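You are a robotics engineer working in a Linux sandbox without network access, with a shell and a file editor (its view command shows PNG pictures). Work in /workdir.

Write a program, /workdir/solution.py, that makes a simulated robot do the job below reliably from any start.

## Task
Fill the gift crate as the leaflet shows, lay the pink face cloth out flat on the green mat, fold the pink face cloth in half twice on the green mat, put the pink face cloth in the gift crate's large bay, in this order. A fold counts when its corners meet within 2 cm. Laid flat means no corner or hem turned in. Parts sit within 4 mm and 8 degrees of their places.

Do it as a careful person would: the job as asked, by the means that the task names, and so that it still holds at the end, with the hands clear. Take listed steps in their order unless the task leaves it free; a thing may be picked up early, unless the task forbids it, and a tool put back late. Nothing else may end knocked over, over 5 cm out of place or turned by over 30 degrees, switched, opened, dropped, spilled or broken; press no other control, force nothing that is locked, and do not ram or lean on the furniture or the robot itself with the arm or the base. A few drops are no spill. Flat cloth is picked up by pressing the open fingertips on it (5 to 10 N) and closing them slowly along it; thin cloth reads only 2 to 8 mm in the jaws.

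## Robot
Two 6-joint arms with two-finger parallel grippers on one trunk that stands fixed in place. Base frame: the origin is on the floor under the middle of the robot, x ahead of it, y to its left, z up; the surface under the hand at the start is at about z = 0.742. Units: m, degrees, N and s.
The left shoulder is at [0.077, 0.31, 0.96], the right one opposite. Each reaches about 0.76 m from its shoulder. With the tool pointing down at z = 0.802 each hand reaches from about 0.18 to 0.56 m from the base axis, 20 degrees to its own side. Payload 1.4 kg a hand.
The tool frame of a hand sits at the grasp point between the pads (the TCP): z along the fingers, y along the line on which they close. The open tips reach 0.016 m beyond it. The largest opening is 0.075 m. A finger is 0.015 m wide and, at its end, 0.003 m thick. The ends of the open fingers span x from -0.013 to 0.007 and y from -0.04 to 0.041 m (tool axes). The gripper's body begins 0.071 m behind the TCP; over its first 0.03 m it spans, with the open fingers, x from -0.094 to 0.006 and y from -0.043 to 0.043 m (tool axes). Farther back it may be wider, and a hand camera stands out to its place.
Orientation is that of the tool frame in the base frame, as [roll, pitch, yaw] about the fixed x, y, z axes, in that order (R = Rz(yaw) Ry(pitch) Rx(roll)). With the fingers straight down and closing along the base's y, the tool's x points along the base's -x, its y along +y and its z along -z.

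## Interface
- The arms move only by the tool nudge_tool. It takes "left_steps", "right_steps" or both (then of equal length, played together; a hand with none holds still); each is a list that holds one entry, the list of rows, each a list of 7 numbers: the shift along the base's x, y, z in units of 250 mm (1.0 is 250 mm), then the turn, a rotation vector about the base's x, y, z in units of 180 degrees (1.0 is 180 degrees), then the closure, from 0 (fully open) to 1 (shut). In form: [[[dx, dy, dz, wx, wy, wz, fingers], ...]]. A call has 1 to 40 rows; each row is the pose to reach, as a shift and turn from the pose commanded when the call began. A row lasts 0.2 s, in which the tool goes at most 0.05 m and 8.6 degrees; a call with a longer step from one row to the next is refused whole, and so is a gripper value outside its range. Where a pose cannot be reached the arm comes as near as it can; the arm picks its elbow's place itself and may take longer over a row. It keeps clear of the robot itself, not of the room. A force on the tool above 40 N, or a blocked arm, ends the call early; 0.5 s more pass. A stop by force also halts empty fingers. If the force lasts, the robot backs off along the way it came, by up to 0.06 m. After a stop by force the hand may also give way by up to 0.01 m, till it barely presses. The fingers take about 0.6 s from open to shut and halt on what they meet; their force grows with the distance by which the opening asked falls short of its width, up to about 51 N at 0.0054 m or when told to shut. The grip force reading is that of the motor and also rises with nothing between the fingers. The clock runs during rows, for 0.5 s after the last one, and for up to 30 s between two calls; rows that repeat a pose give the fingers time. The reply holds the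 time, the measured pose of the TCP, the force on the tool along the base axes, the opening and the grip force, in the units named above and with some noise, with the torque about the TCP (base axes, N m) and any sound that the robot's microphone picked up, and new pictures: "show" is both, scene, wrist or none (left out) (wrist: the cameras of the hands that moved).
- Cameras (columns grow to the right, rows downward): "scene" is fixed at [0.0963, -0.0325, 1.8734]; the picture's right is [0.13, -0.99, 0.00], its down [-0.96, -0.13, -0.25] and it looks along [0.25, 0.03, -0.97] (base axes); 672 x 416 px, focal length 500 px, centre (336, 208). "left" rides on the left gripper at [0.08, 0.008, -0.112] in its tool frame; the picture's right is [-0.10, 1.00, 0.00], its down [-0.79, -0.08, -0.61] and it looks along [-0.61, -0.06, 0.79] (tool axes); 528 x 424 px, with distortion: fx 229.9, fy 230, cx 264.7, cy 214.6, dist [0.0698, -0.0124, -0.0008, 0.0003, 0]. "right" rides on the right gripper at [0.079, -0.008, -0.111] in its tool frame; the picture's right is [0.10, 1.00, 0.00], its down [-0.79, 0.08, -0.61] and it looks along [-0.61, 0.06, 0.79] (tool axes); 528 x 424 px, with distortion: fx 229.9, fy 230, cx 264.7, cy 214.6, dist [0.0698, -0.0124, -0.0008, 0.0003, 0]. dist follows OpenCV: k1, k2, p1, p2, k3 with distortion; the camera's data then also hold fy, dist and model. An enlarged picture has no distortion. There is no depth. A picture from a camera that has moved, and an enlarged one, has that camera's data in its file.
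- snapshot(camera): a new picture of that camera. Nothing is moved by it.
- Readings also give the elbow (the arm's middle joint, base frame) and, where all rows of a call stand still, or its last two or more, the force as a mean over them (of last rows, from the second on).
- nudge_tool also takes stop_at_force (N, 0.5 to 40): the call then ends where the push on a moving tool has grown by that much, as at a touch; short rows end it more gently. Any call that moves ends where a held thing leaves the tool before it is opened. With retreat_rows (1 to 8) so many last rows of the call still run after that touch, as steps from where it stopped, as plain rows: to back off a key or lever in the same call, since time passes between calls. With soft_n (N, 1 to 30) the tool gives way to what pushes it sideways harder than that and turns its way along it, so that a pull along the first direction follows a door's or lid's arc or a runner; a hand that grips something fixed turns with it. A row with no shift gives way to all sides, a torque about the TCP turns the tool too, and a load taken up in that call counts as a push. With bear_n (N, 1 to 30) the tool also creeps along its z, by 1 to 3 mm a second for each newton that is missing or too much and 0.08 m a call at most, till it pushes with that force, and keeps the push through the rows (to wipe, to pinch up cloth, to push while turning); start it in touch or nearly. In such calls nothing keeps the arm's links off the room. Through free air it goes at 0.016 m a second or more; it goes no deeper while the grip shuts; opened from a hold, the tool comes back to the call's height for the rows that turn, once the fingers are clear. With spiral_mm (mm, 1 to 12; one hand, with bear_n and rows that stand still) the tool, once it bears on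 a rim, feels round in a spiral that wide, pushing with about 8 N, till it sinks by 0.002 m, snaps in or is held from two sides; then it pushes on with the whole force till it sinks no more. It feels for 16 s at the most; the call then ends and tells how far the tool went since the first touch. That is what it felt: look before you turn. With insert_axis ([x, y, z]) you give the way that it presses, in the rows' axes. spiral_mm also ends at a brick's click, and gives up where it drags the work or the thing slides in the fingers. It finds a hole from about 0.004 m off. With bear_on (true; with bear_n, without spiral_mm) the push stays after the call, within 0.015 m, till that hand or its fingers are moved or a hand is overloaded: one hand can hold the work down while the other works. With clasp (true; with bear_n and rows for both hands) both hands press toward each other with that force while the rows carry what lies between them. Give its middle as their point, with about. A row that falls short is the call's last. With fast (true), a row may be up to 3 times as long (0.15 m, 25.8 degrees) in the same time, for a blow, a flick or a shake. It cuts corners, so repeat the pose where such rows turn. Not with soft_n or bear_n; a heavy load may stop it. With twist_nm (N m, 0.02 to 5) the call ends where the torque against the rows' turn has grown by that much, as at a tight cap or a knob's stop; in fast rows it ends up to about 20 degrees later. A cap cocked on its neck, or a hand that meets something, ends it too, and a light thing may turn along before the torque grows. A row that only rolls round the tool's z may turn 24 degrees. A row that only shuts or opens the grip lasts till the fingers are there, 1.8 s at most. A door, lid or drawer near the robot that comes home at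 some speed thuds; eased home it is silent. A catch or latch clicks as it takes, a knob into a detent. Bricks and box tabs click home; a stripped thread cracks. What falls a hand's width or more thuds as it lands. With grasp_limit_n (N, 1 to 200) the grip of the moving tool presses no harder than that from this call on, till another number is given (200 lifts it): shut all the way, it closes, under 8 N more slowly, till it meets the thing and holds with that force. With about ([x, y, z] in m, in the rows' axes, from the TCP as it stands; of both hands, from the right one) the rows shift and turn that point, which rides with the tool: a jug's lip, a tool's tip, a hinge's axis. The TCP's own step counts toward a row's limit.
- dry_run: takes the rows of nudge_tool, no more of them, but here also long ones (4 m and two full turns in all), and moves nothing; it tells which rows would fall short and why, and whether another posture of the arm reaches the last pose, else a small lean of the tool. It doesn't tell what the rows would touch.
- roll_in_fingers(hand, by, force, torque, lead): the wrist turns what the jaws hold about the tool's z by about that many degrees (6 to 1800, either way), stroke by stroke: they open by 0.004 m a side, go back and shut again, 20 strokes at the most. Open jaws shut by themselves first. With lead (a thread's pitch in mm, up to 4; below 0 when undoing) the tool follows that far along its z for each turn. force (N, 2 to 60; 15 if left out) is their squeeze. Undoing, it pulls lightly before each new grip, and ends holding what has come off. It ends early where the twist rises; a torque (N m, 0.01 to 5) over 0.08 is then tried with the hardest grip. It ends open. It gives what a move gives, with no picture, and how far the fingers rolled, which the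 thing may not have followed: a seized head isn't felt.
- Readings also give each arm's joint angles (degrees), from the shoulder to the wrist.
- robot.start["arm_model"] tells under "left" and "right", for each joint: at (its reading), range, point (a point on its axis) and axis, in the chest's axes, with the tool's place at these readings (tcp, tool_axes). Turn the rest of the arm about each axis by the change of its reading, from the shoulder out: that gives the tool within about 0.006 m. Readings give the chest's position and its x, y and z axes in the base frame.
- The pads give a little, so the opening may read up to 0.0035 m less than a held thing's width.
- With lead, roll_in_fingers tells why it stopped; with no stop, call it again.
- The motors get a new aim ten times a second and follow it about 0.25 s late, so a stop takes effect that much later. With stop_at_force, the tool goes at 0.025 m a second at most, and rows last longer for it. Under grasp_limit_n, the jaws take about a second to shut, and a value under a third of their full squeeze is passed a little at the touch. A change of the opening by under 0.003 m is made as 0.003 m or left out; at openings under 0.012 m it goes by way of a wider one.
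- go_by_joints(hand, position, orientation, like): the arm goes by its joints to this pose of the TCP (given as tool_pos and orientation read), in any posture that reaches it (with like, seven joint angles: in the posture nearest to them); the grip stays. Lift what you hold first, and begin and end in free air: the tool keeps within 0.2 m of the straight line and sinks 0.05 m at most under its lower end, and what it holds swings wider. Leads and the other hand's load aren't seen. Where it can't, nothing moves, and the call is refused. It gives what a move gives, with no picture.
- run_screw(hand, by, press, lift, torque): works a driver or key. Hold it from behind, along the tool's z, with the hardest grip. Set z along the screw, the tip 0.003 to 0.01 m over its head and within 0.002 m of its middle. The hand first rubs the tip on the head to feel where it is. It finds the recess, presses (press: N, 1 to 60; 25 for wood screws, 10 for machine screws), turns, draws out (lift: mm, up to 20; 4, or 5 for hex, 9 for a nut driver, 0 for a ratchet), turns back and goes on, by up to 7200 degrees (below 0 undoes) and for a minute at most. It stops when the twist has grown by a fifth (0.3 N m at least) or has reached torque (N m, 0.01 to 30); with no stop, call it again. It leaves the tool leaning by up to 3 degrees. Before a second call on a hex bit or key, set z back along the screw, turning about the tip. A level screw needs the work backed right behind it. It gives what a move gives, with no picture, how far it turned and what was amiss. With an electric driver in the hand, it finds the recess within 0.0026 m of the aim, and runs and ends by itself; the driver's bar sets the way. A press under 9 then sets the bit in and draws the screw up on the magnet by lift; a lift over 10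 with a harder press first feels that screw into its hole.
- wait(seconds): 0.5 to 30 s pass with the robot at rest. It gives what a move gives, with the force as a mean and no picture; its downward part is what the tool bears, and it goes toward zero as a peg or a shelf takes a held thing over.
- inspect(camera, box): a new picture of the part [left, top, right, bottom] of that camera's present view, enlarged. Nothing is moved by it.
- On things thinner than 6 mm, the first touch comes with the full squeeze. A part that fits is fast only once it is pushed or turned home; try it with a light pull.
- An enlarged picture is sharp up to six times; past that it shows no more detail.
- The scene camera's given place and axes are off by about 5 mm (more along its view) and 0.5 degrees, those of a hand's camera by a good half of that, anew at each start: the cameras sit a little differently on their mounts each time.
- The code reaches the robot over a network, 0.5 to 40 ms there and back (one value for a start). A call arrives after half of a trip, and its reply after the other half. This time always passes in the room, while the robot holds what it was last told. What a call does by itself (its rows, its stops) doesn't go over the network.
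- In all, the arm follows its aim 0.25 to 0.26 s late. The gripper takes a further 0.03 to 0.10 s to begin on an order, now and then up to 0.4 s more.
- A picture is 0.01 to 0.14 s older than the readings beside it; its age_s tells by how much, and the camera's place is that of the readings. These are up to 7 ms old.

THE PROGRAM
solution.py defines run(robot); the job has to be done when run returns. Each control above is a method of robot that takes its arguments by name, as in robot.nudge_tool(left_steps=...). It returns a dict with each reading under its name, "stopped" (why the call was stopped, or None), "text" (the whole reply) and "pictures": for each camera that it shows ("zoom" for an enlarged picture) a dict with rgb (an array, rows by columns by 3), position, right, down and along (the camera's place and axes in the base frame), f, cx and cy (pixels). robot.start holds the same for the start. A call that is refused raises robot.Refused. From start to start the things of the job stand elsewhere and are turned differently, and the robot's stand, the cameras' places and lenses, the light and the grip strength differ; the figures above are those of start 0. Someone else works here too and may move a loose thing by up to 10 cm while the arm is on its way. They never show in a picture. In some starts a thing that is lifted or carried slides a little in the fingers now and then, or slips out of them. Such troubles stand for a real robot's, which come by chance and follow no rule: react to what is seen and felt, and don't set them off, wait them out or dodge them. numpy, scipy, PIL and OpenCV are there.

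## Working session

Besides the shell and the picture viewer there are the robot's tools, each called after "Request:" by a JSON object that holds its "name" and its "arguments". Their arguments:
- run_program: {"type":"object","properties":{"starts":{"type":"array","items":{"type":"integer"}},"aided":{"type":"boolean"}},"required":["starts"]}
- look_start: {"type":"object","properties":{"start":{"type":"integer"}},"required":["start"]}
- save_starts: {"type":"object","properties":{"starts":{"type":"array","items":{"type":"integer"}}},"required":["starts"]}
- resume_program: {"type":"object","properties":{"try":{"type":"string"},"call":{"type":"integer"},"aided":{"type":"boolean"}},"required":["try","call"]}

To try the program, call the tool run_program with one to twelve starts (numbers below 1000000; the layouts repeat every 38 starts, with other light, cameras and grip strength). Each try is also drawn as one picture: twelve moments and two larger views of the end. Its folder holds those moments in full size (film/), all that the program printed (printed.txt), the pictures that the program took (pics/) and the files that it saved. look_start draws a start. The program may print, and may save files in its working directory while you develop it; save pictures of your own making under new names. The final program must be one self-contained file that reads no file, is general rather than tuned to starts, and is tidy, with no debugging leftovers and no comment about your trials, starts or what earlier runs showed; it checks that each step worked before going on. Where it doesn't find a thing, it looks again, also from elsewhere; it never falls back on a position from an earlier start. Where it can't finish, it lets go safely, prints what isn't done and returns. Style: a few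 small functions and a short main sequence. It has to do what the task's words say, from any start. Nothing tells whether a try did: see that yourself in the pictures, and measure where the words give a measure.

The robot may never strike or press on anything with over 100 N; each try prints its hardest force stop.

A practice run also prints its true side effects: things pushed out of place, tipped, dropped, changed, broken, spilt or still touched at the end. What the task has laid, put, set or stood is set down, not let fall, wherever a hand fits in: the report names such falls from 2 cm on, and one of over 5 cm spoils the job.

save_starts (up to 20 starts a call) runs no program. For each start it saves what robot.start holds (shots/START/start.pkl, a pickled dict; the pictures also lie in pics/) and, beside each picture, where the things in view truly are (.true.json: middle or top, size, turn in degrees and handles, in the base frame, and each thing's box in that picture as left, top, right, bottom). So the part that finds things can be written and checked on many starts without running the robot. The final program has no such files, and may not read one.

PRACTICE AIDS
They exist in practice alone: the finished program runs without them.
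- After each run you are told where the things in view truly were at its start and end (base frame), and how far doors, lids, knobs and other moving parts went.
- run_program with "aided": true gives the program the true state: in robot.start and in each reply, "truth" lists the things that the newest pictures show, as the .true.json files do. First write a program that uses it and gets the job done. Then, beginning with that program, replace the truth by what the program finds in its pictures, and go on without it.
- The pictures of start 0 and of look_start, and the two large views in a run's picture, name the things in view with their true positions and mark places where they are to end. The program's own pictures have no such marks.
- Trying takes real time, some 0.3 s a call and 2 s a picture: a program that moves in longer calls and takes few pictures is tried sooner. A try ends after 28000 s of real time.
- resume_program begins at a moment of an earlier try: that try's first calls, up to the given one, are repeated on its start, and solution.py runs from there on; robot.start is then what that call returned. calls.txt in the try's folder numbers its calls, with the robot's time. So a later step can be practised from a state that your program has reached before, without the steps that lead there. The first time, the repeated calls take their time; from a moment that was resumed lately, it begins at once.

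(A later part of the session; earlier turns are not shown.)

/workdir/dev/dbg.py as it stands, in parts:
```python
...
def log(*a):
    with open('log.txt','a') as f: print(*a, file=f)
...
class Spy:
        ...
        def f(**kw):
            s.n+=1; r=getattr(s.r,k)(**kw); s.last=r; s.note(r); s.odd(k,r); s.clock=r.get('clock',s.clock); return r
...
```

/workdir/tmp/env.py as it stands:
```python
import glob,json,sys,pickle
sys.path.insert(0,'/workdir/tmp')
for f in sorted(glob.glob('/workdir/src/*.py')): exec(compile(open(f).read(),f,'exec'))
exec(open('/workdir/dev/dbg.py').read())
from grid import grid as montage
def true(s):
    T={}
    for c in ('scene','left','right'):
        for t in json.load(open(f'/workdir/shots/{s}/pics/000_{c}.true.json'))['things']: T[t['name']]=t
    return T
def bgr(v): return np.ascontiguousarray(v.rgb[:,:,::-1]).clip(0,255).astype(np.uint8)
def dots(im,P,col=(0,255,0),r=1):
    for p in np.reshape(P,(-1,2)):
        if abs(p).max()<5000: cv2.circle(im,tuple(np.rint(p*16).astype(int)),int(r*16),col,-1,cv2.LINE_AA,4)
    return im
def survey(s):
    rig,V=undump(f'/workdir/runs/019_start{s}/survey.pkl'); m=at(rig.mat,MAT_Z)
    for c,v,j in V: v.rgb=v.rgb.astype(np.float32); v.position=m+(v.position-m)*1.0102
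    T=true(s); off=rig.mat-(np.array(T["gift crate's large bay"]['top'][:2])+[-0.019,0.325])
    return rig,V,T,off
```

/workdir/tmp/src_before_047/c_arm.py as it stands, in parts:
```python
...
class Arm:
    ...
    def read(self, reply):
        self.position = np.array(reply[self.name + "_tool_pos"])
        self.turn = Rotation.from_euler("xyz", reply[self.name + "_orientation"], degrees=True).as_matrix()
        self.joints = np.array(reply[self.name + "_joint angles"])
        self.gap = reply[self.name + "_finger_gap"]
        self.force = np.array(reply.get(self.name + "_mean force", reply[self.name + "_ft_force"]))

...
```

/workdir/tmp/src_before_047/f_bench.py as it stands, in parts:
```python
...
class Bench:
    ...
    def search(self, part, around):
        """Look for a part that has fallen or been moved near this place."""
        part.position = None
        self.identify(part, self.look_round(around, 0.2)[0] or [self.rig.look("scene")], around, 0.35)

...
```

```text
truly, at the end (base frame, m): soap dish middle [0.224, -0.305, 0.769], turned 90.0 degrees; round soap middle [0.28, 0.097, 0.754], turned 40.0 degrees; bath oil vial middle [0.426, 0.264, 0.776], turned -132.0 degrees; salt jar middle [0.225, 0.239, 0.773], turned -41.0 degrees; pink face cloth middle [0.352, 0.147, 0.759], its own corners [[0.388, 0.211, 0.745], [0.313, 0.186, 0.745], [0.292, 0.031, 0.745], [0.474, 0.158, 0.748]], 39% lying open; green mat top [0.333, -0.025, 0.742], turned 90.0 degrees; gift crate's large bay top [0.364, -0.352, 0.745], turned 90.0 degrees; lavender soap middle [0.268, -0.545, 0.752], turned -86.0 degrees; pink cap middle [0.294, 0.441, 0.753], turned -90.0 degrees; yellow cap middle [0.253, 0.4, 0.753], turned -90.0 degrees; lip balm display middle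 [0.363, 0.6, 0.782], turned -90.0 degrees; brown soap box left front ear middle [0.221, -0.659, 0.741], turned to 0.0 degrees (shut 90.0, open 0.0); green cap middle [0.294, 0.4, 0.753], turned -90.0 degrees; charcoal soap middle [0.378, -0.55, 0.752], turned -95.0 degrees; cap tray middle [0.253, 0.4, 0.744], turned -90.0 degrees; brown soap box left side middle [0.316, -0.659, 0.741], turned to 0.0 degrees (shut 90.0, open 0.0)
truly, parts that move: brown soap box left side turns from 90 (shut) to 0 (open) degrees: 0 at the start, 0 to 0 on the way, 0 at the end; brown soap box left back ear turns from 90 (shut) to 0 (open) degrees: 0 at the start, 0 to 0 on the way, 0 at the end; brown soap box left front ear turns from 90 (shut) to 0 (open) degrees: 0 at the start, 0 to 0 on the way, 0 at the end; brown soap box front wall turns from 90 (shut) to 0 (open) degrees: -0 at the start, -0 to -0 on the way, -0 at the end; brown soap box inner wall turns from 90 (shut) to 0 (open) degrees: 0 at the start, 0 to 0 on the way, 0 at the end; brown soap box back wall turns from 90 (shut) to 0 (open) degrees: -0 at the start, -0 to -0 on the way, -0 at the end; brown soap box left lid wing turns from 90 (shut) to 0 (open) degrees: 0 at the start, 0 to 0 on the way, 0 at the end
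Not done: filling the crate; folding the cloth and laying it in the bay; checking the crate (the round soap is not in its place).
clock 848

start 28: the program ran to its end; ended at 688 s after 426 calls; force stops 0; side effects: none; picture: runs/048_start28/film.png
truly, at the start (base frame, m): soap dish middle [0.309, 0.297, 0.751], turned -71.0 degrees; round soap middle [0.499, 0.3, 0.752], turned 80.0 degrees; bath oil vial middle [0.74, 0.271, 0.776], turned -161.0 degrees; salt jar middle [0.395, 0.308, 0.773], turned 19.0 degrees; pink face cloth middle [0.428, 0.072, 0.763], its own corners [[0.406, 0.141, 0.746], [0.382, 0.041, 0.745], [0.505, -0.041, 0.745], [0.477, 0.166, 0.746]], 34% lying open; green mat top [0.433, 0.025, 0.742], turned 90.0 degrees; gift crate's large bay top [0.452, -0.3, 0.745], turned 90.0 degrees; yellow cap middle [0.311, 0.492, 0.753], turned -90.0 degrees; pink cap middle [0.311, 0.45, 0.753], turned -90.0 degrees; green cap middle [0.311, 0.409, 0.753], turned -90.0 degrees; green cap middle [0.353, 0.492, 0.753], turned -90.0 degrees; yellow cap middle [0.353, 0.45, 0.753], turned -90.0 degrees; yellow cap middle [0.353, 0.409, 0.753], turned -90.0 degrees; cap tray middle [0.353, 0.45, 0.744], turned -90.0 degrees; pink cap middle [0.394, 0.492, 0.753], turned -90.0 degrees; green cap middle [0.394, 0.45, 0.753], turned -90.0 degrees
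truly, at the end (base frame, m): soap dish middle [0.313, -0.254, 0.769], turned 90.0 degrees; round soap middle [0.314, -0.253, 0.793], turned 22.0 degrees; bath oil vial middle [0.312, -0.319, 0.794], turned 23.0 degrees; salt jar middle [0.313, -0.367, 0.791], turned -117.0 degrees; pink face cloth middle [0.454, -0.302, 0.757], its own corners [[0.394, -0.363, 0.767], [0.388, -0.361, 0.748], [0.39, -0.37, 0.752], [0.401, -0.37, 0.762]], 26% lying open; green mat top [0.433, 0.025, 0.742], turned 90.0 degrees; gift crate's large bay top [0.452, -0.3, 0.745], turned 90.0 degrees; yellow cap middle [0.311, 0.492, 0.753], turned -90.0 degrees; pink cap middle [0.311, 0.45, 0.753], turned -90.0 degrees; green cap middle [0.353, 0.492, 0.753], turned -90.0 degrees; yellow cap middle [0.353, 0.45, 0.753], turned -90.0 degrees; green cap middle [0.311, 0.409, 0.753], turned -90.0 degrees; brown soap box left front ear middle [0.322, -0.609, 0.741], turned to 0.0 degrees (shut 90.0, open 0.0); pink cap middle [0.394, 0.492, 0.753], turned -90.0 degrees; cap tray middle [0.353, 0.45, 0.744], turned -90.0 degrees; lavender soap middle [0.368, -0.495, 0.752], turned -86.0 degrees
truly, parts that move: brown soap box left front ear turns from 90 (shut) to 0 (open) degrees: 0 at the start, 0 to 0 on the way, 0 at the end; brown soap box inner wall turns from 90 (shut) to 0 (open) degrees: 0 at the start, 0 to 0 on the way, 0 at the end; brown soap box wall top turns from 90 (shut) to 0 (open) degrees: 0 at the start, 0 to 0 on the way, 0 at the end; brown soap box front wall turns from 90 (shut) to 0 (open) degrees: -0 at the start, -0 to -0 on the way, -0 at the end; brown soap box left side turns from 90 (shut) to 0 (open) degrees: 0 at the start, 0 to 0 on the way, 0 at the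 end; brown soap box left back ear turns from 90 (shut) to 0 (open) degrees: 0 at the start, 0 to 0 on the way, 0 at the end; brown soap box left lid wing turns from 90 (shut) to 0 (open) degrees: 0 at the start, 0 to 0 on the way, 0 at the end; brown soap box back wall turns from 90 (shut) to 0 (open) degrees: -0 at the start, -0 to -0 on the way, -0 at the end
clock 688

start 29: the program ran to its end; ended at 814 s after 487 calls; force stops 0; side effects: none; picture: runs/048_start29/film.png
truly, at the start (base frame, m): soap dish middle [0.243, 0.233, 0.751], turned 139.0 degrees; round soap middle [0.515, 0.211, 0.752], turned -173.0 degrees; bath oil vial middle [0.584, 0.266, 0.776], turned 112.0 degrees; salt jar middle [0.364, 0.246, 0.773], turned 28.0 degrees; pink face cloth middle [0.336, -0.077, 0.763], its own corners [[0.309, -0.001, 0.746], [0.286, -0.106, 0.745], [0.415, -0.193, 0.745], [0.374, 0.021, 0.747]], 34% lying open; green mat top [0.333, -0.025, 0.742], turned 90.0 degrees; gift crate's large bay top [0.352, -0.35, 0.745], turned 90.0 degrees; gift crate middle [0.308, -0.35, 0.756], turned -90.0 degrees; pink cap middle [0.294, 0.359, 0.753], turned -90.0 degrees; yellow cap middle [0.253, 0.359, 0.753], turned -90.0 degrees; display sign middle [0.408, 0.4, 0.78], turned -90.0 degrees; green cap middle [0.294, 0.4, 0.753], turned -90.0 degrees; yellow cap middle [0.253, 0.4, 0.753], turned -90.0 degrees; cap tray middle [0.253, 0.4, 0.744], turned -90.0 degrees; sign rest middle [0.408, 0.4, 0.749], turned -90.0 degrees; pink cap middle [0.294, 0.441, 0.753], turned -90.0 degrees
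truly, at the end (base frame, m): soap dish middle [0.234, -0.3, 0.769], turned 90.0 degrees; round soap middle [0.236, -0.302, 0.793], turned -128.0 degrees; bath oil vial middle [0.232, -0.368, 0.794], turned -80.0 degrees; salt jar middle [0.233, -0.415, 0.791], turned -74.0 degrees; pink face cloth middle [0.37, -0.355, 0.757], its own corners [[0.309, -0.416, 0.768], [0.308, -0.418, 0.748], [0.316, -0.426, 0.752], [0.316, -0.425, 0.761]], 26% lying open; green mat top [0.333, -0.025, 0.742], turned 90.0 degrees; gift crate's large bay top [0.372, -0.349, 0.745], turned 90.0 degrees; lavender soap middle [0.268, -0.545, 0.752], turned -86.0 degrees; green cap middle [0.253, 0.441, 0.753], turned -90.0 degrees; yellow cap middle [0.212, 0.441, 0.753], turned -90.0 degrees; pink cap middle [0.294, 0.441, 0.753], turned -90.0 degrees; lip balm display middle [0.363, 0.6, 0.782], turned -90.0 degrees; yellow cap middle [0.253, 0.4, 0.753], turned -90.0 degrees; green cap middle [0.294, 0.4, 0.753], turned -90.0 degrees; brown soap box left front ear middle [0.221, -0.659, 0.741], turned to 0.0 degrees (shut 90.0, open 0.0); cap tray middle [0.253, 0.4, 0.744], turned -90.0 degrees
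truly, parts that move: brown soap box left front ear turns from 90 (shut) to 0 (open) degrees: 0 at the start, 0 to 0 on the way, 0 at the end; brown soap box left side turns from 90 (shut) to 0 (open) degrees: 0 at the start, 0 to 0 on the way, 0 at the end; brown soap box front wall turns from 90 (shut) to 0 (open) degrees: -0 at the start, -0 to -0 on the way, -0 at the end; brown soap box wall top turns from 90 (shut) to 0 (open) degrees: 0 at the start, 0 to 0 on the way, 0 at the end; brown soap box left back ear turns from 90 (shut) to 0 (open) degrees: 0 at the start, 0 to 0 on the way, 0 at the end; brown soap box inner wall turns from 90 (shut) to 0 (open) degrees: 0 at the start, 0 to 0 on the way, 0 at the end
clock 814

start 30: the program ran to its end; ended at 693 s after 465 calls; force stops 0; side effects: none; picture: runs/048_start30/film.png
truly, at the start (base frame, m): soap dish middle [0.256, 0.124, 0.753], turned -58.0 degrees; round soap middle [0.45, 0.161, 0.752], turned -134.0 degrees; bath oil vial middle [0.379, 0.131, 0.776], turned 57.0 degrees; salt jar middle [0.628, 0.164, 0.773], turned 65.0 degrees; pink face cloth middle [0.402, -0.139, 0.763], its own corners [[0.392, -0.064, 0.749], [0.351, -0.157, 0.745], [0.454, -0.266, 0.745], [0.454, -0.051, 0.747]], 33% lying open; green mat top [0.383, -0.125, 0.742], turned 90.0 degrees; gift crate's large bay top [0.402, -0.45, 0.745], turned 90.0 degrees; green cap middle [0.303, 0.341, 0.753], turned -90.0 degrees; yellow cap middle [0.262, 0.341, 0.753], turned -90.0 degrees; pink cap middle [0.344, 0.341, 0.753], turned -90.0 degrees; yellow cap middle [0.303, 0.3, 0.753], turned -90.0 degrees; pink cap middle [0.262, 0.3, 0.753], turned -90.0 degrees; green cap middle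 [0.344, 0.3, 0.753], turned -90.0 degrees; cap tray middle [0.303, 0.3, 0.744], turned -90.0 degrees; lip balm display middle [0.413, 0.5, 0.782], turned -90.0 degrees; yellow cap middle [0.303, 0.259, 0.753], turned -90.0 degrees
truly, at the end (base frame, m): soap dish middle [0.262, -0.403, 0.769], turned -90.0 degrees; round soap middle [0.263, -0.403, 0.793], turned 45.0 degrees; bath oil vial middle [0.262, -0.469, 0.794], turned 163.0 degrees; salt jar middle [0.263, -0.516, 0.791], turned -100.0 degrees; pink face cloth middle [0.405, -0.45, 0.758], its own corners [[0.342, -0.509, 0.765], [0.34, -0.509, 0.748], [0.344, -0.517, 0.752], [0.345, -0.518, 0.758]], 26% lying open; green mat top [0.383, -0.125, 0.742], turned 90.0 degrees; gift crate's large bay top [0.402, -0.45, 0.745], turned 90.0 degrees; mint lip balm middle [0.322, 0.654, 0.776], turned -40.0 degrees; lavender soap middle [0.318, -0.645, 0.752], turned -86.0 degrees; gift crate middle [0.358, -0.45, 0.756], turned -90.0 degrees; rose lip balm middle [0.368, 0.654, 0.776], turned -40.0 degrees; honey lip balm middle [0.322, 0.7, 0.776], turned -90.0 degrees; yellow cap middle [0.262, 0.341, 0.753], turned -90.0 degrees; lip balm display middle [0.413, 0.5, 0.782], turned -90.0 degrees; honey lip balm middle [0.414, 0.654, 0.776], turned 10.0 degrees; green cap middle [0.303, 0.341, 0.753], turned -90.0 degrees
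truly, parts that move: brown soap box left front ear turns from 90 (shut) to 0 (open) degrees: 0 at the start, 0 to 0 on the way, 0 at the end; brown soap box left side turns from 90 (shut) to 0 (open) degrees: 0 at the start, 0 to 0 on the way, 0 at the end; brown soap box left back ear turns from 90 (shut) to 0 (open) degrees: 0 at the start, 0 to 0 on the way, 0 at the end; brown soap box inner wall turns from 90 (shut) to 0 (open) degrees: 0 at the start, 0 to 0 on the way, 0 at the end; brown soap box wall top turns from 90 (shut) to 0 (open) degrees: 0 at the start, 0 to 0 on the way, 0 at the end; brown soap box front wall turns from 90 (shut) to 0 (open) degrees: -0 at the start, -0 to -0 on the way, -0 at the end
clock 693

start 31: the program ran to its end; ended at 776 s after 503 calls; force stops 0; side effects: none; picture: runs/048_start31/film.png
truly, at the start (base frame, m): soap dish middle [0.257, 0.149, 0.751], turned 89.0 degrees; round soap middle [0.35, 0.155, 0.752], turned 144.0 degrees; bath oil vial middle [0.609, 0.186, 0.776], turned -40.0 degrees; salt jar middle [0.45, 0.148, 0.773], turned 73.0 degrees; pink face cloth middle [0.414, -0.08, 0.762], its own corners [[0.412, -0.008, 0.745], [0.355, -0.088, 0.745], [0.447, -0.225, 0.745], [0.475, 0.006, 0.746]], 36% lying open; green mat top [0.383, -0.125, 0.742], turned 90.0 degrees; gift crate's large bay top [0.402, -0.45, 0.745], turned 90.0 degrees; green cap middle [0.303, 0.341, 0.753], turned -90.0 degrees; yellow cap middle [0.262, 0.341, 0.753], turned -90.0 degrees; pink cap middle [0.344, 0.341, 0.753], turned -90.0 degrees; yellow cap middle [0.303, 0.3, 0.753], turned -90.0 degrees; pink cap middle [0.262, 0.3, 0.753], turned -90.0 degrees; green cap middle [0.344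, 0.3, 0.753], turned -90.0 degrees; cap tray middle [0.303, 0.3, 0.744], turned -90.0 degrees; lip balm display middle [0.413, 0.5, 0.782], turned -90.0 degrees; yellow cap middle [0.303, 0.259, 0.753], turned -90.0 degrees
truly, at the end (base frame, m): soap dish middle [0.262, -0.404, 0.769], turned 90.0 degrees; round soap middle [0.263, -0.404, 0.793], turned -74.0 degrees; bath oil vial middle [0.26, -0.47, 0.794], turned 79.0 degrees; salt jar middle [0.26, -0.517, 0.791], turned -122.0 degrees; pink face cloth middle [0.4, -0.445, 0.757], its own corners [[0.33, -0.499, 0.768], [0.329, -0.497, 0.748], [0.33, -0.506, 0.751], [0.336, -0.509, 0.758]], 27% lying open; green mat top [0.383, -0.125, 0.742], turned 90.0 degrees; gift crate's large bay top [0.4, -0.452, 0.745], turned 90.0 degrees; mint lip balm middle [0.322, 0.654, 0.776], turned -40.0 degrees; lavender soap middle [0.318, -0.645, 0.752], turned -86.0 degrees; gift crate middle [0.356, -0.452, 0.756], turned -90.0 degrees; rose lip balm middle [0.368, 0.654, 0.776], turned -40.0 degrees; honey lip balm middle [0.322, 0.7, 0.776], turned -90.0 degrees; lip balm display middle [0.413, 0.5, 0.782], turned -90.0 degrees; yellow cap middle [0.262, 0.341, 0.753], turned -90.0 degrees; honey lip balm middle [0.414, 0.654, 0.776], turned 10.0 degrees; green cap middle [0.303, 0.341, 0.753], turned -90.0 degrees
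truly, parts that move: brown soap box left front ear turns from 90 (shut) to 0 (open) degrees: 0 at the start, 0 to 0 on the way, 0 at the end; brown soap box left side turns from 90 (shut) to 0 (open) degrees: 0 at the start, 0 to 0 on the way, 0 at the end; brown soap box left back ear turns from 90 (shut) to 0 (open) degrees: 0 at the start, 0 to 0 on the way, 0 at the end; brown soap box inner wall turns from 90 (shut) to 0 (open) degrees: 0 at the start, 0 to 0 on the way, 0 at the end; brown soap box wall top turns from 90 (shut) to 0 (open) degrees: 0 at the start, 0 to 0 on the way, 0 at the end; brown soap box front wall turns from 90 (shut) to 0 (open) degrees: -0 at the start, -0 to -0 on the way, -0 at the end
clock 776

start 32: the program ran to its end; ended at 1753 s after 954 calls; force stops 0; side effects: none; picture: runs/048_start32/film.png
truly, at the start (base frame, m): soap dish middle [0.303, 0.209, 0.753], turned 100.0 degrees; round soap middle [0.448, 0.275, 0.752], turned -6.0 degrees; bath oil vial middle [0.677, 0.182, 0.776], turned 178.0 degrees; salt jar middle [0.751, 0.176, 0.773], turned -46.0 degrees; pink face cloth middle [0.46, -0.051, 0.762], its own corners [[0.451, 0.027, 0.749], [0.407, -0.066, 0.745], [0.498, -0.183, 0.745], [0.533, 0.026, 0.746]], 34% lying open; green mat top [0.433, -0.025, 0.742], turned 90.0 degrees; gift crate's large bay top [0.452, -0.35, 0.745], turned 90.0 degrees; yellow cap middle [0.311, 0.442, 0.753], turned -90.0 degrees; pink cap middle [0.311, 0.4, 0.753], turned -90.0 degrees; green cap middle [0.353, 0.442, 0.753], turned -90.0 degrees; yellow cap middle [0.353, 0.4, 0.753], turned -90.0 degrees; green cap middle [0.311, 0.359, 0.753], turned -90.0 degrees; cap tray middle [0.353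, 0.4, 0.744], turned -90.0 degrees; pink cap middle [0.394, 0.442, 0.753], turned -90.0 degrees; yellow cap middle [0.353, 0.359, 0.753], turned -90.0 degrees; green cap middle [0.394, 0.4, 0.753], turned -90.0 degrees
truly, at the end (base frame, m): soap dish middle [0.314, -0.299, 0.769], turned -90.0 degrees; round soap middle [0.313, -0.299, 0.793], turned -93.0 degrees; bath oil vial middle [0.312, -0.366, 0.794], turned -2.0 degrees; salt jar middle [0.312, -0.414, 0.791], turned 149.0 degrees; pink face cloth middle [0.398, -0.045, 0.753], its own corners [[0.474, -0.205, 0.758], [0.326, -0.037, 0.758], [0.38, 0.068, 0.745], [0.284, -0.032, 0.745]], 44% lying open; green mat top [0.433, -0.025, 0.742], turned 90.0 degrees; yellow cap middle [0.311, 0.442, 0.753], turned -90.0 degrees; gift crate middle [0.408, -0.347, 0.756], turned -90.0 degrees; green cap middle [0.353, 0.442, 0.753], turned -90.0 degrees; pink cap middle [0.311, 0.4, 0.753], turned -90.0 degrees; yellow cap middle [0.353, 0.4, 0.753], turned -90.0 degrees; pink cap middle [0.394, 0.442, 0.753], turned -90.0 degrees; green cap middle [0.311, 0.359, 0.753], turned -90.0 degrees; cap tray middle [0.353, 0.4, 0.744], turned -90.0 degrees; mint lip balm middle [0.372, 0.754, 0.776], turned -40.0 degrees; green cap middle [0.394, 0.4, 0.753], turned -90.0 degrees
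truly, parts that move: brown soap box left front ear turns from 90 (shut) to 0 (open) degrees: 0 at the start, 0 to 0 on the way, 0 at the end; brown soap box left side turns from 90 (shut) to 0 (open) degrees: 0 at the start, 0 to 0 on the way, 0 at the end; brown soap box inner wall turns from 90 (shut) to 0 (open) degrees: 0 at the start, 0 to 0 on the way, 0 at the end; brown soap box wall top turns from 90 (shut) to 0 (open) degrees: 0 at the start, 0 to 0 on the way, 0 at the end; brown soap box front wall turns from 90 (shut) to 0 (open) degrees: -0 at the start, -0 to -0 on the way, -0 at the end; brown soap box left back ear turns from 90 (shut) to 0 (open) degrees: 0 at the start, 0 to 0 on the way, 0 at the end
EXC TimeoutError('clock') ['run:2367', 'run:2224', 'fold_and_stow:2190', 'see_cloth:1797', 'look:697', 'call:565', 'f:2251', 'note:2365']

start 33: the program ran to its end; ended at 642 s after 399 calls; force stops 0; side effects: none; picture: runs/048_start33/film.png
truly, at the start (base frame, m): soap dish middle [0.242, -0.017, 0.751], turned 75.0 degrees; round soap middle [0.348, -0.019, 0.752], turned -78.0 degrees; bath oil vial middle [0.686, -0.092, 0.776], turned 169.0 degrees; salt jar middle [0.489, 0.018, 0.773], turned 175.0 degrees; pink face cloth middle [0.404, -0.218, 0.763], its own corners [[0.381, -0.143, 0.751], [0.354, -0.247, 0.745], [0.472, -0.34, 0.745], [0.444, -0.123, 0.747]], 34% lying open; green mat top [0.383, -0.275, 0.742], turned 90.0 degrees; gift crate's large bay top [0.402, -0.6, 0.745], turned 90.0 degrees; lip balm display middle [0.413, 0.35, 0.782], turned -90.0 degrees; mint lip balm middle [0.322, 0.504, 0.776], turned -40.0 degrees; rose lip balm middle [0.368, 0.504, 0.776], turned -40.0 degrees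; green cap middle [0.303, 0.191, 0.753], turned -90.0 degrees; pink cap middle [0.344, 0.191, 0.753], turned -90.0 degrees; yellow cap middle [0.262, 0.191, 0.753], turned -90.0 degrees; honey lip balm middle [0.414, 0.504, 0.776], turned 10.0 degrees; honey lip balm middle [0.322, 0.55, 0.776], turned -90.0 degrees; yellow cap middle [0.303, 0.15, 0.753], turned -90.0 degrees
truly, at the end (base frame, m): soap dish middle [0.262, -0.553, 0.769], turned -90.0 degrees; round soap middle [0.262, -0.553, 0.793], turned -168.0 degrees; bath oil vial middle [0.263, -0.619, 0.794], turned 80.0 degrees; salt jar middle [0.263, -0.666, 0.791], turned 84.0 degrees; pink face cloth middle [0.405, -0.598, 0.757], its own corners [[0.341, -0.653, 0.77], [0.338, -0.655, 0.748], [0.34, -0.663, 0.752], [0.346, -0.665, 0.76]], 26% lying open; green mat top [0.383, -0.275, 0.742], turned 90.0 degrees; gift crate's large bay top [0.402, -0.601, 0.745], turned 90.0 degrees; honey lip balm middle [0.322, 0.55, 0.776], turned -90.0 degrees; mint lip balm middle [0.322, 0.504, 0.776], turned -40.0 degrees; rose lip balm middle [0.368, 0.504, 0.776], turned -40.0 degrees; honey lip balm middle [0.368, 0.596, 0.776], turned -40.0 degrees; gift crate middle [0.358, -0.601, 0.756], turned -90.0 degrees; filling block middle [0.368, 0.55, 0.75], turned -90.0 degrees; rose lip balm middle [0.414, 0.55, 0.776], turned 10.0 degrees; honey lip balm middle [0.414, 0.504, 0.776], turned 10.0 degrees; lip balm display middle [0.413, 0.35, 0.782], turned -90.0 degrees
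truly, parts that move: brown soap box left front ear turns from 90 (shut) to 0 (open) degrees: 0 at the start, 0 to 0 on the way, 0 at the end; brown soap box left side turns from 90 (shut) to 0 (open) degrees: 0 at the start, 0 to 0 on the way, 0 at the end
clock 642

start 34: the program ran to its end; ended at 749 s after 466 calls; force stops 0; side effects: none; picture: runs/048_start34/film.png
truly, at the start (base frame, m): soap dish middle [0.306, 0.212, 0.753], turned -21.0 degrees; round soap middle [0.574, 0.258, 0.752], turned 117.0 degrees; bath oil vial middle [0.425, 0.213, 0.776], turned 19.0 degrees; salt jar middle [0.444, 0.273, 0.773], turned 29.0 degrees; pink face cloth middle [0.497, -0.085, 0.763], its own corners [[0.494, -0.008, 0.749], [0.443, -0.097, 0.745], [0.532, -0.215, 0.745], [0.571, -0.01, 0.747]], 33% lying open; green mat top [0.433, -0.025, 0.742], turned 90.0 degrees; gift crate's large bay top [0.452, -0.35, 0.745], turned 90.0 degrees; yellow cap middle [0.312, 0.441, 0.753], turned -90.0 degrees; pink cap middle [0.312, 0.4, 0.753], turned -90.0 degrees; green cap middle [0.353, 0.441, 0.753], turned -90.0 degrees; yellow cap middle [0.353, 0.4, 0.753], turned -90.0 degrees; green cap middle [0.312, 0.359, 0.753], turned -90.0 degrees; pink cap middle [0.394, 0.441, 0.753], turned -90.0 degrees; yellow cap middle [0.353, 0.359, 0.753], turned -90.0 degrees; cap tray middle [0.353, 0.4, 0.744], turned -90.0 degrees; green cap middle [0.394, 0.4, 0.753], turned -90.0 degrees
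truly, at the end (base frame, m): soap dish middle [0.314, -0.303, 0.769], turned 90.0 degrees; round soap middle [0.313, -0.304, 0.793], turned 57.0 degrees; bath oil vial middle [0.312, -0.369, 0.794], turned -70.0 degrees; salt jar middle [0.313, -0.417, 0.791], turned -76.0 degrees; pink face cloth middle [0.458, -0.356, 0.758], its own corners [[0.392, -0.408, 0.769], [0.394, -0.415, 0.748], [0.398, -0.421, 0.753], [0.395, -0.421, 0.759]], 26% lying open; green mat top [0.433, -0.025, 0.742], turned 90.0 degrees; gift crate's large bay top [0.452, -0.35, 0.745], turned 90.0 degrees; yellow cap middle [0.312, 0.441, 0.753], turned -90.0 degrees; lavender soap middle [0.368, -0.545, 0.752], turned -86.0 degrees; green cap middle [0.353, 0.441, 0.753], turned -90.0 degrees; pink cap middle [0.312, 0.4, 0.753], turned -90.0 degrees; brown soap box left front ear middle [0.321, -0.659, 0.741], turned to 0.0 degrees (shut 90.0, open 0.0); yellow cap middle [0.353, 0.4, 0.753], turned -90.0 degrees; pink cap middle [0.394, 0.441, 0.753], turned -90.0 degrees; green cap middle [0.312, 0.359, 0.753], turned -90.0 degrees; cap tray middle [0.353, 0.4, 0.744], turned -90.0 degrees
truly, parts that move: brown soap box left front ear turns from 90 (shut) to 0 (open) degrees: 0 at the start, 0 to 0 on the way, 0 at the end; brown soap box left side turns from 90 (shut) to 0 (open) degrees: 0 at the start, 0 to 0 on the way, 0 at the end; brown soap box inner wall turns from 90 (shut) to 0 (open) degrees: 0 at the start, 0 to 0 on the way, 0 at the end; brown soap box wall top turns from 90 (shut) to 0 (open) degrees: 0 at the start, 0 to 0 on the way, 0 at the end; brown soap box front wall turns from 90 (shut) to 0 (open) degrees: -0 at the start, -0 to -0 on the way, -0 at the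 end; brown soap box left back ear turns from 90 (shut) to 0 (open) degrees: 0 at the start, 0 to 0 on the way, 0 at the end; brown soap box back wall turns from 90 (shut) to 0 (open) degrees: -0 at the start, -0 to -0 on the way, -0 at the end
clock 749

start 35: the program ran to its end; ended at 803 s after 492 calls; force stops 0; side effects: none; picture: runs/048_start35/film.png
truly, at the start (base frame, m): soap dish middle [0.218, 0.165, 0.753], turned 101.0 degrees; round soap middle [0.328, 0.178, 0.752], turned -138.0 degrees; bath oil vial middle [0.238, 0.246, 0.776], turned -34.0 degrees; salt jar middle [0.619, 0.105, 0.773], turned 94.0 degrees; pink face cloth middle [0.334, -0.07, 0.763], its own corners [[0.318, 0.0, 0.745], [0.282, -0.097, 0.745], [0.399, -0.192, 0.745], [0.375, 0.025, 0.747]], 34% lying open; green mat top [0.333, -0.075, 0.742], turned 90.0 degrees; gift crate's large bay top [0.352, -0.4, 0.745], turned 90.0 degrees; gift crate middle [0.308, -0.4, 0.756], turned -90.0 degrees; yellow cap middle [0.253, 0.309, 0.753], turned -90.0 degrees; pink cap middle [0.294, 0.309, 0.753], turned -90.0 degrees; green cap middle [0.212, 0.309, 0.753], turned -90.0 degrees; yellow cap middle [0.253, 0.35, 0.753], turned -90.0 degrees; green cap middle [0.294, 0.35, 0.753], turned -90.0 degrees; pink cap middle [0.212, 0.35, 0.753], turned -90.0 degrees; cap tray middle [0.253, 0.35, 0.744], turned -90.0 degrees; display sign middle [0.408, 0.35, 0.78], turned -90.0 degrees
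truly, at the end (base frame, m): soap dish middle [0.233, -0.353, 0.769], turned 90.0 degrees; round soap middle [0.232, -0.353, 0.793], turned 178.0 degrees; bath oil vial middle [0.232, -0.419, 0.794], turned -169.0 degrees; salt jar middle [0.232, -0.466, 0.791], turned 171.0 degrees; pink face cloth middle [0.373, -0.401, 0.758], its own corners [[0.304, -0.454, 0.763], [0.304, -0.444, 0.748], [0.311, -0.468, 0.748], [0.312, -0.469, 0.754]], 27% lying open; gift crate's large bay top [0.372, -0.4, 0.745], turned 90.0 degrees; lavender soap middle [0.268, -0.595, 0.752], turned -86.0 degrees; lip balm display middle [0.363, 0.55, 0.782], turned -90.0 degrees; pink cap middle [0.294, 0.391, 0.753], turned -90.0 degrees; mint lip balm middle [0.272, 0.704, 0.776], turned -40.0 degrees; charcoal soap middle [0.378, -0.6, 0.752], turned -95.0 degrees; rose lip balm middle [0.318, 0.704, 0.776], turned -40.0 degrees; gift crate middle [0.328, -0.4, 0.756], turned -90.0 degrees; pink cap middle [0.212, 0.35, 0.753], turned -90.0 degrees; brown soap box left front ear middle [0.221, -0.709, 0.741], turned to 0.0 degrees (shut 90.0, open 0.0); yellow cap middle [0.253, 0.35, 0.753], turned -90.0 degrees
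truly, parts that move: brown soap box left side turns from 90 (shut) to 0 (open) degrees: 0 at the start, 0 to 0 on the way, 0 at the end; brown soap box left back ear turns from 90 (shut) to 0 (open) degrees: 0 at the start, 0 to 0 on the way, 0 at the end; brown soap box left front ear turns from 90 (shut) to 0 (open) degrees: 0 at the start, 0 to 0 on the way, 0 at the end; brown soap box inner wall turns from 90 (shut) to 0 (open) degrees: 0 at the start, 0 to 0 on the way, 0 at the end; brown soap box front wall turns from 90 (shut) to 0 (open) degrees: -0 at the start, -0 to -0 on the way, -0 at the end; brown soap box left lid wing turns from 90 (shut) to 0 (open) degrees: 0 at the start, 0 to 0 on the way, 0 at the end; brown soap box back wall turns from 90 (shut) to 0 (open) degrees: -0 at the start, -0 to -0 on the way, -0 at the end; brown soap box wall top turns from 90 (shut) to 0 (open) degrees: 0 at the start, 0 to 0 on the way, 0 at the end
clock 803
```

```bash
cd /workdir && sed -i "s/elif 'moved' in l/elif 'cloth has moved' in l/" tmp/S && tmp/S 048 | cut -c1-300 | grep -v '^$'; python3 tmp/f6.py 048
```

```text
== 24
 @246 A0.33 S0; g3.5/3.1 @282 A1.06 FLAT S1; g4.3/3.5 @319 A0.54 s8/7 s11/14 S2 30[4,-13] 21[6,-3] 01[-14,266] 32[-16,256]
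 g7.8 @370 A0.27 s10/11 S3 30[3,-9] 21[3,-3] 01[6,2] 32[6,-4] MAX 11
 sc30 g10.9 low=0.765 @418 A0.28 s13/16 S4 30[8,-10] 21[4,-9] 01[3,-1] 32[7,-2] MAX 16
== 25
 @262 A0.33 S0; g3.8/3.2 @295 A1.07 FLAT S1; g3.8/3.5 !robot !robot !robot @334 A0.54 s9/9 !robot s11/12 S2 30[3,-12] 21[8,-5] 01[-11,266] 32[-16,259]
 !robot g8.4 @386 A0.27 s16/15 S3 30[-1,-15] 21[6,-5] 01[6,10] 32[-1,0] MAX 15
 sc30 g10.8 low=0.759 @434 A0.28 s17/16 S4 30[3,-16] 21[7,-10] 01[3,6] 32[-1,0] MAX 16
== 26
 @241 A0.34 S0; g4.7/3.0 @275 A1.07 FLAT S1; g3.4/3.6 @312 A0.53 s8/6 s21/24 S-1 30[-13,-20] 21[5,-3] 01[-29,264] 32[-47,247]
 g3.6~~ @364 A0.36 S0; g8.3/6.2 @399 A0.49 @414 A0.50 S0; g4.2/7.0 @449 A0.56 @464 A0.55 S0; g4.2~~ @493 A0.44 S0; g2.5/7.7 @527 A0.91 S0; g4.0/7.0 @561 A0.93 S0; g0.0/4.6 @592 A0.94 S0; g4.3/4.6 @626 A1.07 FLAT S1; g3.5/4.0 @663 A0.54 !robot s20/8 s14/15 S2 30[10,11] 21[-7,3] 01[-11,260] 32[6,268]
 g8.2 @717 A0.27 !robot s20/15 S-1 30[5,11] 21[-4,2] 01[4,-2] 32[13,7] MAX 15
 g7.6~~ @759 A0.27 S0; g8.3/7.2 @795 A0.26 S0; g3.7~~ @825 A0.51 S0; g3.7~~ @854 A0.51 S0; g4.2/3.7
== 27
 !robot !robot !robot !robot !robot !robot !robot !robot !robot !robot !robot !robot !robot !robot !robot !robot !robot !robot !robot !robot !robot !robot !robot !robot !robot !robot !robot !robot !robot !robot !robot !robot !robot !robot !robot !robot !robot !robot !robot !robot !robot
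== 28
 @232 A0.32 S0; g5.6/3.4 @267 A1.05 FLAT S1; g4.0/3.4 @306 A0.53 s8/6 s1/15 S2 30[4,-14] 21[4,-4] 01[-7,265] 32[-7,255]
 g6.8 @357 A0.27 s10/12 S3 30[3,-7] 21[1,-4] 01[8,2] 32[10,-1] MAX 12
 sc30 g10.5 low=0.765 @405 A0.28 s11/16 S4 30[7,-7] 21[2,-9] 01[6,-2] 32[11,0] MAX 16
== 29
 @294 A0.34 S0; g6.1/3.4 @327 A1.07 FLAT S1; g4.1/4.4 !robot @364 A0.54 !robot s11/10 s13/16 S2 30[3,-16] 21[10,-3] 01[3,268] 32[-4,255]
 g7.8 @418 A0.27 !robot s11/9 S3 30[2,-5] 21[7,-3] 01[6,0] 32[1,-2] MAX 9
 sc30 g10.5 low=0.765 @466 A0.29 s15/12 S4 30[7,-9] 21[8,-8] 01[1,2] 32[0,1] MAX 12
== 30
 !robot !robot !robot !robot !robot @274 A0.32 S0; g4.7/3.4 @308 A1.07 FLAT S1; g4.4/3.4 !robot @346 A0.54 s8/6 s11/13 S2 30[3,-13] 21[6,-2] 01[-4,267] 32[-7,256]
 g7.0 @399 A0.27 s8/6 S3 30[-1,-6] 21[2,-2] 01[5,1] 32[2,-3] MAX 6
 sc30 g11.4 low=0.765 @444 A0.28 s11/10 S4 30[3,-9] 21[4,-8] 01[2,0] 32[1,-1] MAX 10
== 31
 @313 A0.36 S0; g4.0/3.5 @348 A1.06 FLAT S1; g4.0/3.3 @385 A0.54 s10/7 s11/14 S2 30[4,-13] 21[5,-5] 01[2,267] 32[1,259]
 g7.7 @438 A0.27 s11/11 S3 30[2,-9] 21[2,-5] 01[6,1] 32[6,-3] MAX 11
 sc30 g11.0 low=0.759 @482 A0.28 s11/14 S4 30[6,-10] 21[1,-9] 01[1,-2] 32[6,-3] MAX 14
== 32
 @346 A0.33 S0; g4.6/0.0 @378 A0.38 S0; g6.9/5.6 @412 A1.05 FLAT S1; g4.0/3.6 @452 A0.53 s12/9 s9/14 S2 30[-4,-13] 21[8,-5] 01[5,266] 32[-7,258]
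 g8.6 @504 A0.26 s19/17 S-1 30[-10,-7] 21[5,-5] 01[12,10] 32[-3,8] MAX 17
 g1.3 @542 A0.27 S-1; g5.9~~ @571 A0.43 S0; g4.0/3.6 @606 A0.73 S0; g3.6/4.0 @640 A1.06 FLAT S1; g3.3/4.0 @678 A0.54 s20/17 s10/17 S2 30[-2,268] 21[-27,254] 01[-17,1] 32[8,15]
 g8.6 @730 A0.26 s20/14 S-1 30[8,8] 21[-12,6] 01[-14,3] 32[6,5] MAX 14
 g4.6~~ @770 A0.57 S0; g4.6/3.6 @804 A1.02 S0; g3.3/4.0 @838 A1.06 FLAT S1; g3.3/3.6 @876 A0.55 s20/12 s13/14 S2 30[-7,-266] 21[-3,-257] 01[-8,11] 32[-12,2]
 g7.3 @928 A0.26 s20/19 S-1 30[-11,-12] 21[-10,-6] 01[-8,8] 32[-9,2] MAX 19
 g3.3~~
== 33
 @213 A0.34 S0; g4.3/4.7 @249 A1.07 FLAT S1; g3.9/3.9 !robot @285 A0.54 s5/5 s9/13 S2 30[-3,-13] 21[3,-4] 01[-8,267] 32[-14,258]
 g7.0 @333 A0.27 s9/10 S3 30[1,-8] 21[1,-4] 01[6,5] 32[6,1] MAX 10
 sc18 g10.9 low=0.759 @378 A0.28 s14/13 S4 30[5,-12] 21[2,-8] 01[3,2] 32[6,-2] MAX 13
== 34
 @269 A0.33 S0; g4.0/3.4 @304 A1.07 FLAT S1; g4.1/3.8 @343 A0.54 s11/9 s11/14 S2 30[2,-14] 21[8,-3] 01[-3,267] 32[-9,256]
 g6.8 @396 A0.27 s11/8 S3 30[-1,-8] 21[5,-3] 01[3,5] 32[-3,0] MAX 8
 sc30 g11.3 low=0.765 @445 A0.28 s16/14 S4 30[3,-13] 21[4,-6] 01[-2,7] 32[-3,0] MAX 14
== 35
 @297 A0.34 S0; g4.5/3.0 @331 A1.06 FLAT S1; g4.5/3.6 !robot !robot @368 A0.54 s11/9 s11/13 S2 30[5,-12] 21[8,-5] 01[5,264] 32[2,257]
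 g8.1 @421 A0.27 s14/14 S3 30[4,-13] 21[5,-5] 01[2,8] 32[1,0] MAX 14
 sc30 g10.2 low=0.759 @471 A0.29 s17/26 S4 30[8,-15] 21[7,-24] 01[0,-10] 32[1,-1] MAX 26
048_24 l f1 R[6,-3]    L[4,-13]   f2 [3,-3]    [9,-7]    [6,2]     11 bay [4,-9]    [11,-11]  [3,-1]    16
048_25 l f1 R[8,-5]    L[3,-12]   f2 [6,-5]    [5,-5]    [6,10]    15 bay [7,-10]   [6,-10]   [3,6]     16
048_26 r f1 R[7,-3]    L[-10,-11] f2 [4,-2]    [8,-4]    [13,7]    15
048_28 l f1 R[4,-4]    L[4,-14]   f2 [1,-4]    [11,-5]   [8,2]     12 bay [2,-9]    [13,-9]   [6,-2]    16
048_29 r f1 R[10,-3]   L[3,-16]   f2 [7,-3]    [8,-5]    [6,0]      9 bay [8,-8]    [8,-7]    [1,2]     12
048_30 r f1 R[6,-2]    L[3,-13]   f2 [2,-2]    [4,-5]    [5,1]      6 bay [4,-8]    [5,-9]    [2,0]     10
048_31 r f1 R[5,-5]    L[4,-13]   f2 [2,-5]    [8,-8]    [6,1]     11 bay [1,-9]    [7,-12]   [1,-2]    14
048_32 r f1 R[8,-5]    L[-4,-13]  f2 [5,-5]    [2,3]     [12,10]   17
048_32 r f1 R[17,-1]   L[-8,-15]  f2 [14,-3]   [2,3]     [8,8]     14
048_32 r f1 R[12,-2]   L[8,-11]   f2 [9,-2]    [19,4]    [11,12]   19
048_33 r f1 R[3,-4]    L[-3,-13]  f2 [1,-4]    [7,-3]    [6,5]     10 bay [2,-8]    [8,-10]   [3,2]     13
048_34 r f1 R[8,-3]    L[2,-14]   f2 [5,-3]    [2,-3]    [3,5]      8 bay [4,-6]    [1,-6]    [-2,7]    14
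048_35 r f1 R[8,-5]    L[5,-12]   f2 [5,-5]    [6,-5]    [2,8]     14 bay [7,-24]   [8,-25]   [0,-10]   26
 [  7.8  -3.5   0.8 -13.1   4.9  -3.5   7.   -3.1   7.1   5.5   4.3 -10.1   7.4 -11.    1.9   0.2   0.8  -6.3   0.8  -5.9  -3.4  -3.6]
[3.5 1.3 5.2 1.4 3.5 1.2 4.4 3.8 3.1 3.9 2.4 5.  3.2 5.2 2.1 4.7 1.  4.6 1.1 5.2 1.2 5.6]
```

```bash
cd /workdir && for d in runs/047* runs/048*; do python3 - $d <<'E'
import sys,re
L=open(sys.argv[1]+'/log.txt').read().split('\n')
for i,l in enumerate(L):
    if 'scoop' in l and 'File' not in l and l[0] in ' 0123456789':
        B=L[i:i+14]; 
        try:
            gaps=[re.search(r'gap([\d.]+)',x)[1] for x in B if x.startswith((' shut',' draw'))]; z=[re.search(r',(\d+)\] f(\S+)',x).groups() for x in B if x.startswith((' touch',' shut'))]
            cl=next(L[j] for j in range(i,0,-1) if 'CLOTH' in L[j]); t=next(x for x in B if x.startswith(' touch')); s=next(x for x in B if x.startswith(' shut'))
            p=lambda x:[int(v) for v in re.search(r'\[(.*?)\]',x)[1].split(',')]
            print(sys.argv[1][5:].replace('_start','_'),gaps,z,[b-a for a,b in zip(p(t),p(s))],next(x for x in B if 'film open' in x)[22:].split(' c1')[0])
        except StopIteration: pass
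E
done; grep -E "film (hang|bay)" runs/048_start35/log.txt runs/048_start29/log.txt
```

```text
047_1 ['10.3', '9.9', '9.5'] [('749', '[-1,-1,2]'), ('752', '[-2,-3,6]')] [1, 31, 3]  30[6,-21] 21[2,-23] 01[-2,-4] 32[2,-2]
047_10 ['11.8', '11.5', '11.2'] [('749', '[3,-1,3]'), ('752', '[2,-1,3]')] [-2, 27, 3]  30[8,-16] 21[-4,-1] 01[-9,13] 32[3,-2]
047_12 ['11.0', '10.3', '10.3'] [('749', '[1,-1,6]'), ('751', '[2,-3,6]')] [-5, 31, 2]  30[-4,-3] 21[5,-10] 01[9,-7] 32[0,0]
047_15 ['10.6', '10.4', '10.2'] [('749', '[0,-1,3]'), ('753', '[-2,-3,6]')] [-1, 30, 4]  30[6,-3] 21[-9,4] 01[-3,-6] 32[12,-13]
047_17 ['10.5', '9.9', '9.9'] [('749', '[1,0,2]'), ('751', '[0,-1,5]')] [0, 27, 2]  30[-5,-4] 21[-3,2] 01[6,11] 32[4,5]
047_19 ['11.2', '10.6', '10.6'] [('750', '[3,1,1]'), ('752', '[0,-2,6]')] [2, 30, 2]  30[7,-2] 21[-8,6] 01[-5,-4] 32[10,-12]
047_21 ['10.8', '10.3', '10.1'] [('749', '[3,-1,3]'), ('752', '[-1,-2,4]')] [-1, 30, 3]  30[2,-17] 21[2,-8] 01[2,5] 32[2,-4]
047_22 ['11.0', '10.3', '10.1'] [('750', '[1,-1,4]'), ('752', '[-2,-2,4]')] [-1, 30, 2]  30[-2,-7] 21[1,-9] 01[7,-5] 32[4,-3]
047_22 ['11.5', '11.1', '10.9'] [('750', '[2,1,2]'), ('753', '[2,-2,5]')] [-3, 28, 3]  30[-3,7] 21[6,17] 01[7,2] 32[-2,-8]
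047_23 ['11.0', '10.4', '10.2'] [('749', '[2,1,2]'), ('752', '[-1,-3,6]')] [-4, 27, 3]  30[-1,-7] 21[6,-10] 01[5,-4] 32[-2,-1]
047_3 ['11.8', '10.9', '10.6'] [('750', '[3,0,3]'), ('751', '[-1,-2,5]')] [-1, 31, 1]  30[-11,4] 21[5,-4] 01[11,-14] 32[-5,-6]
047_8 ['10.9', '10.5', '10.5'] [('750', '[2,-1,3]'), ('753', '[0,-2,6]')] [-1, 31, 3]  30[-3,-8] 21[1,-10] 01[0,-3] 32[-4,-1]
048_24 ['10.9', '10.1', '10.1'] [('749', '[0,-2,3]'), ('753', '[-2,-3,5]')] [-4, 31, 4]  30[8,-10] 21[4,-9] 01[3,-1] 32[7,-2]
048_25 ['10.8', '10.5', '10.3'] [('749', '[2,2,3]'), ('754', '[-1,-3,5]')] [-2, 29, 5]  30[1,-17] 21[7,-10] 01[5,7] 32[-1,0]
048_28 ['10.5', '10.2', '9.9'] [('750', '[3,2,3]'), ('753', '[-3,-3,6]')] [-4, 29, 3]  30[7,-7] 21[2,-9] 01[6,-2] 32[11,0]
048_29 ['10.5', '10.2', '10.2'] [('748', '[2,0,5]'), ('752', '[-2,-3,5]')] [3, 33, 4]  30[6,-9] 21[9,-8] 01[2,2] 32[-1,1]
048_30 ['11.4', '10.6', '10.4'] [('749', '[2,-1,4]'), ('751', '[2,-2,5]')] [-4, 29, 2]  30[3,-8] 21[4,-8] 01[2,-1] 32[1,-1]
048_31 ['11.0', '10.6', '10.3'] [('750', '[1,0,4]'), ('753', '[0,-2,4]')] [-5, 29, 3]  30[5,-10] 21[1,-8] 01[1,-2] 32[5,-4]
048_33 ['10.9', '10.5', '10.1'] [('750', '[2,0,5]'), ('753', '[2,-3,5]')] [-6, 31, 3]  30[4,-13] 21[0,-8] 01[2,3] 32[6,-2]
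048_34 ['11.3', '11.0', '10.6'] [('750', '[1,-1,5]'), ('750', '[1,-1,4]')] [-3, 27, 0]  30[4,-13] 21[4,-6] 01[-2,7] 32[-2,0]
048_35 ['10.2', '9.3', '9.0'] [('749', '[1,-1,3]'), ('750', '[0,-1,4]')] [-3, 28, 1] 30[7,-14] 21[6,-24] 01[0,-10] 32[1,0]
runs/048_start35/log.txt:  film hang 0.18 0.843 30[18,-22] 21[16,-7] 01[-4,18] 32[-2,3] c1[322,-263] MAX 32
runs/048_start35/log.txt:  film bay 0.23 0.794 30[18,-12] 21[18,-8] 01[-1,2] 32[-1,-2] c1[318,-448] MAX 22
runs/048_start29/log.txt:  film hang 0.19 0.847 30[11,-28] 21[-1,5] 01[-10,32] 32[2,-1] c1[335,-221] MAX 34
runs/048_start29/log.txt:  film bay 0.23 0.808 30[12,-19] 21[-1,0] 01[-10,14] 32[3,-5] c1[329,-407] MAX 22
```

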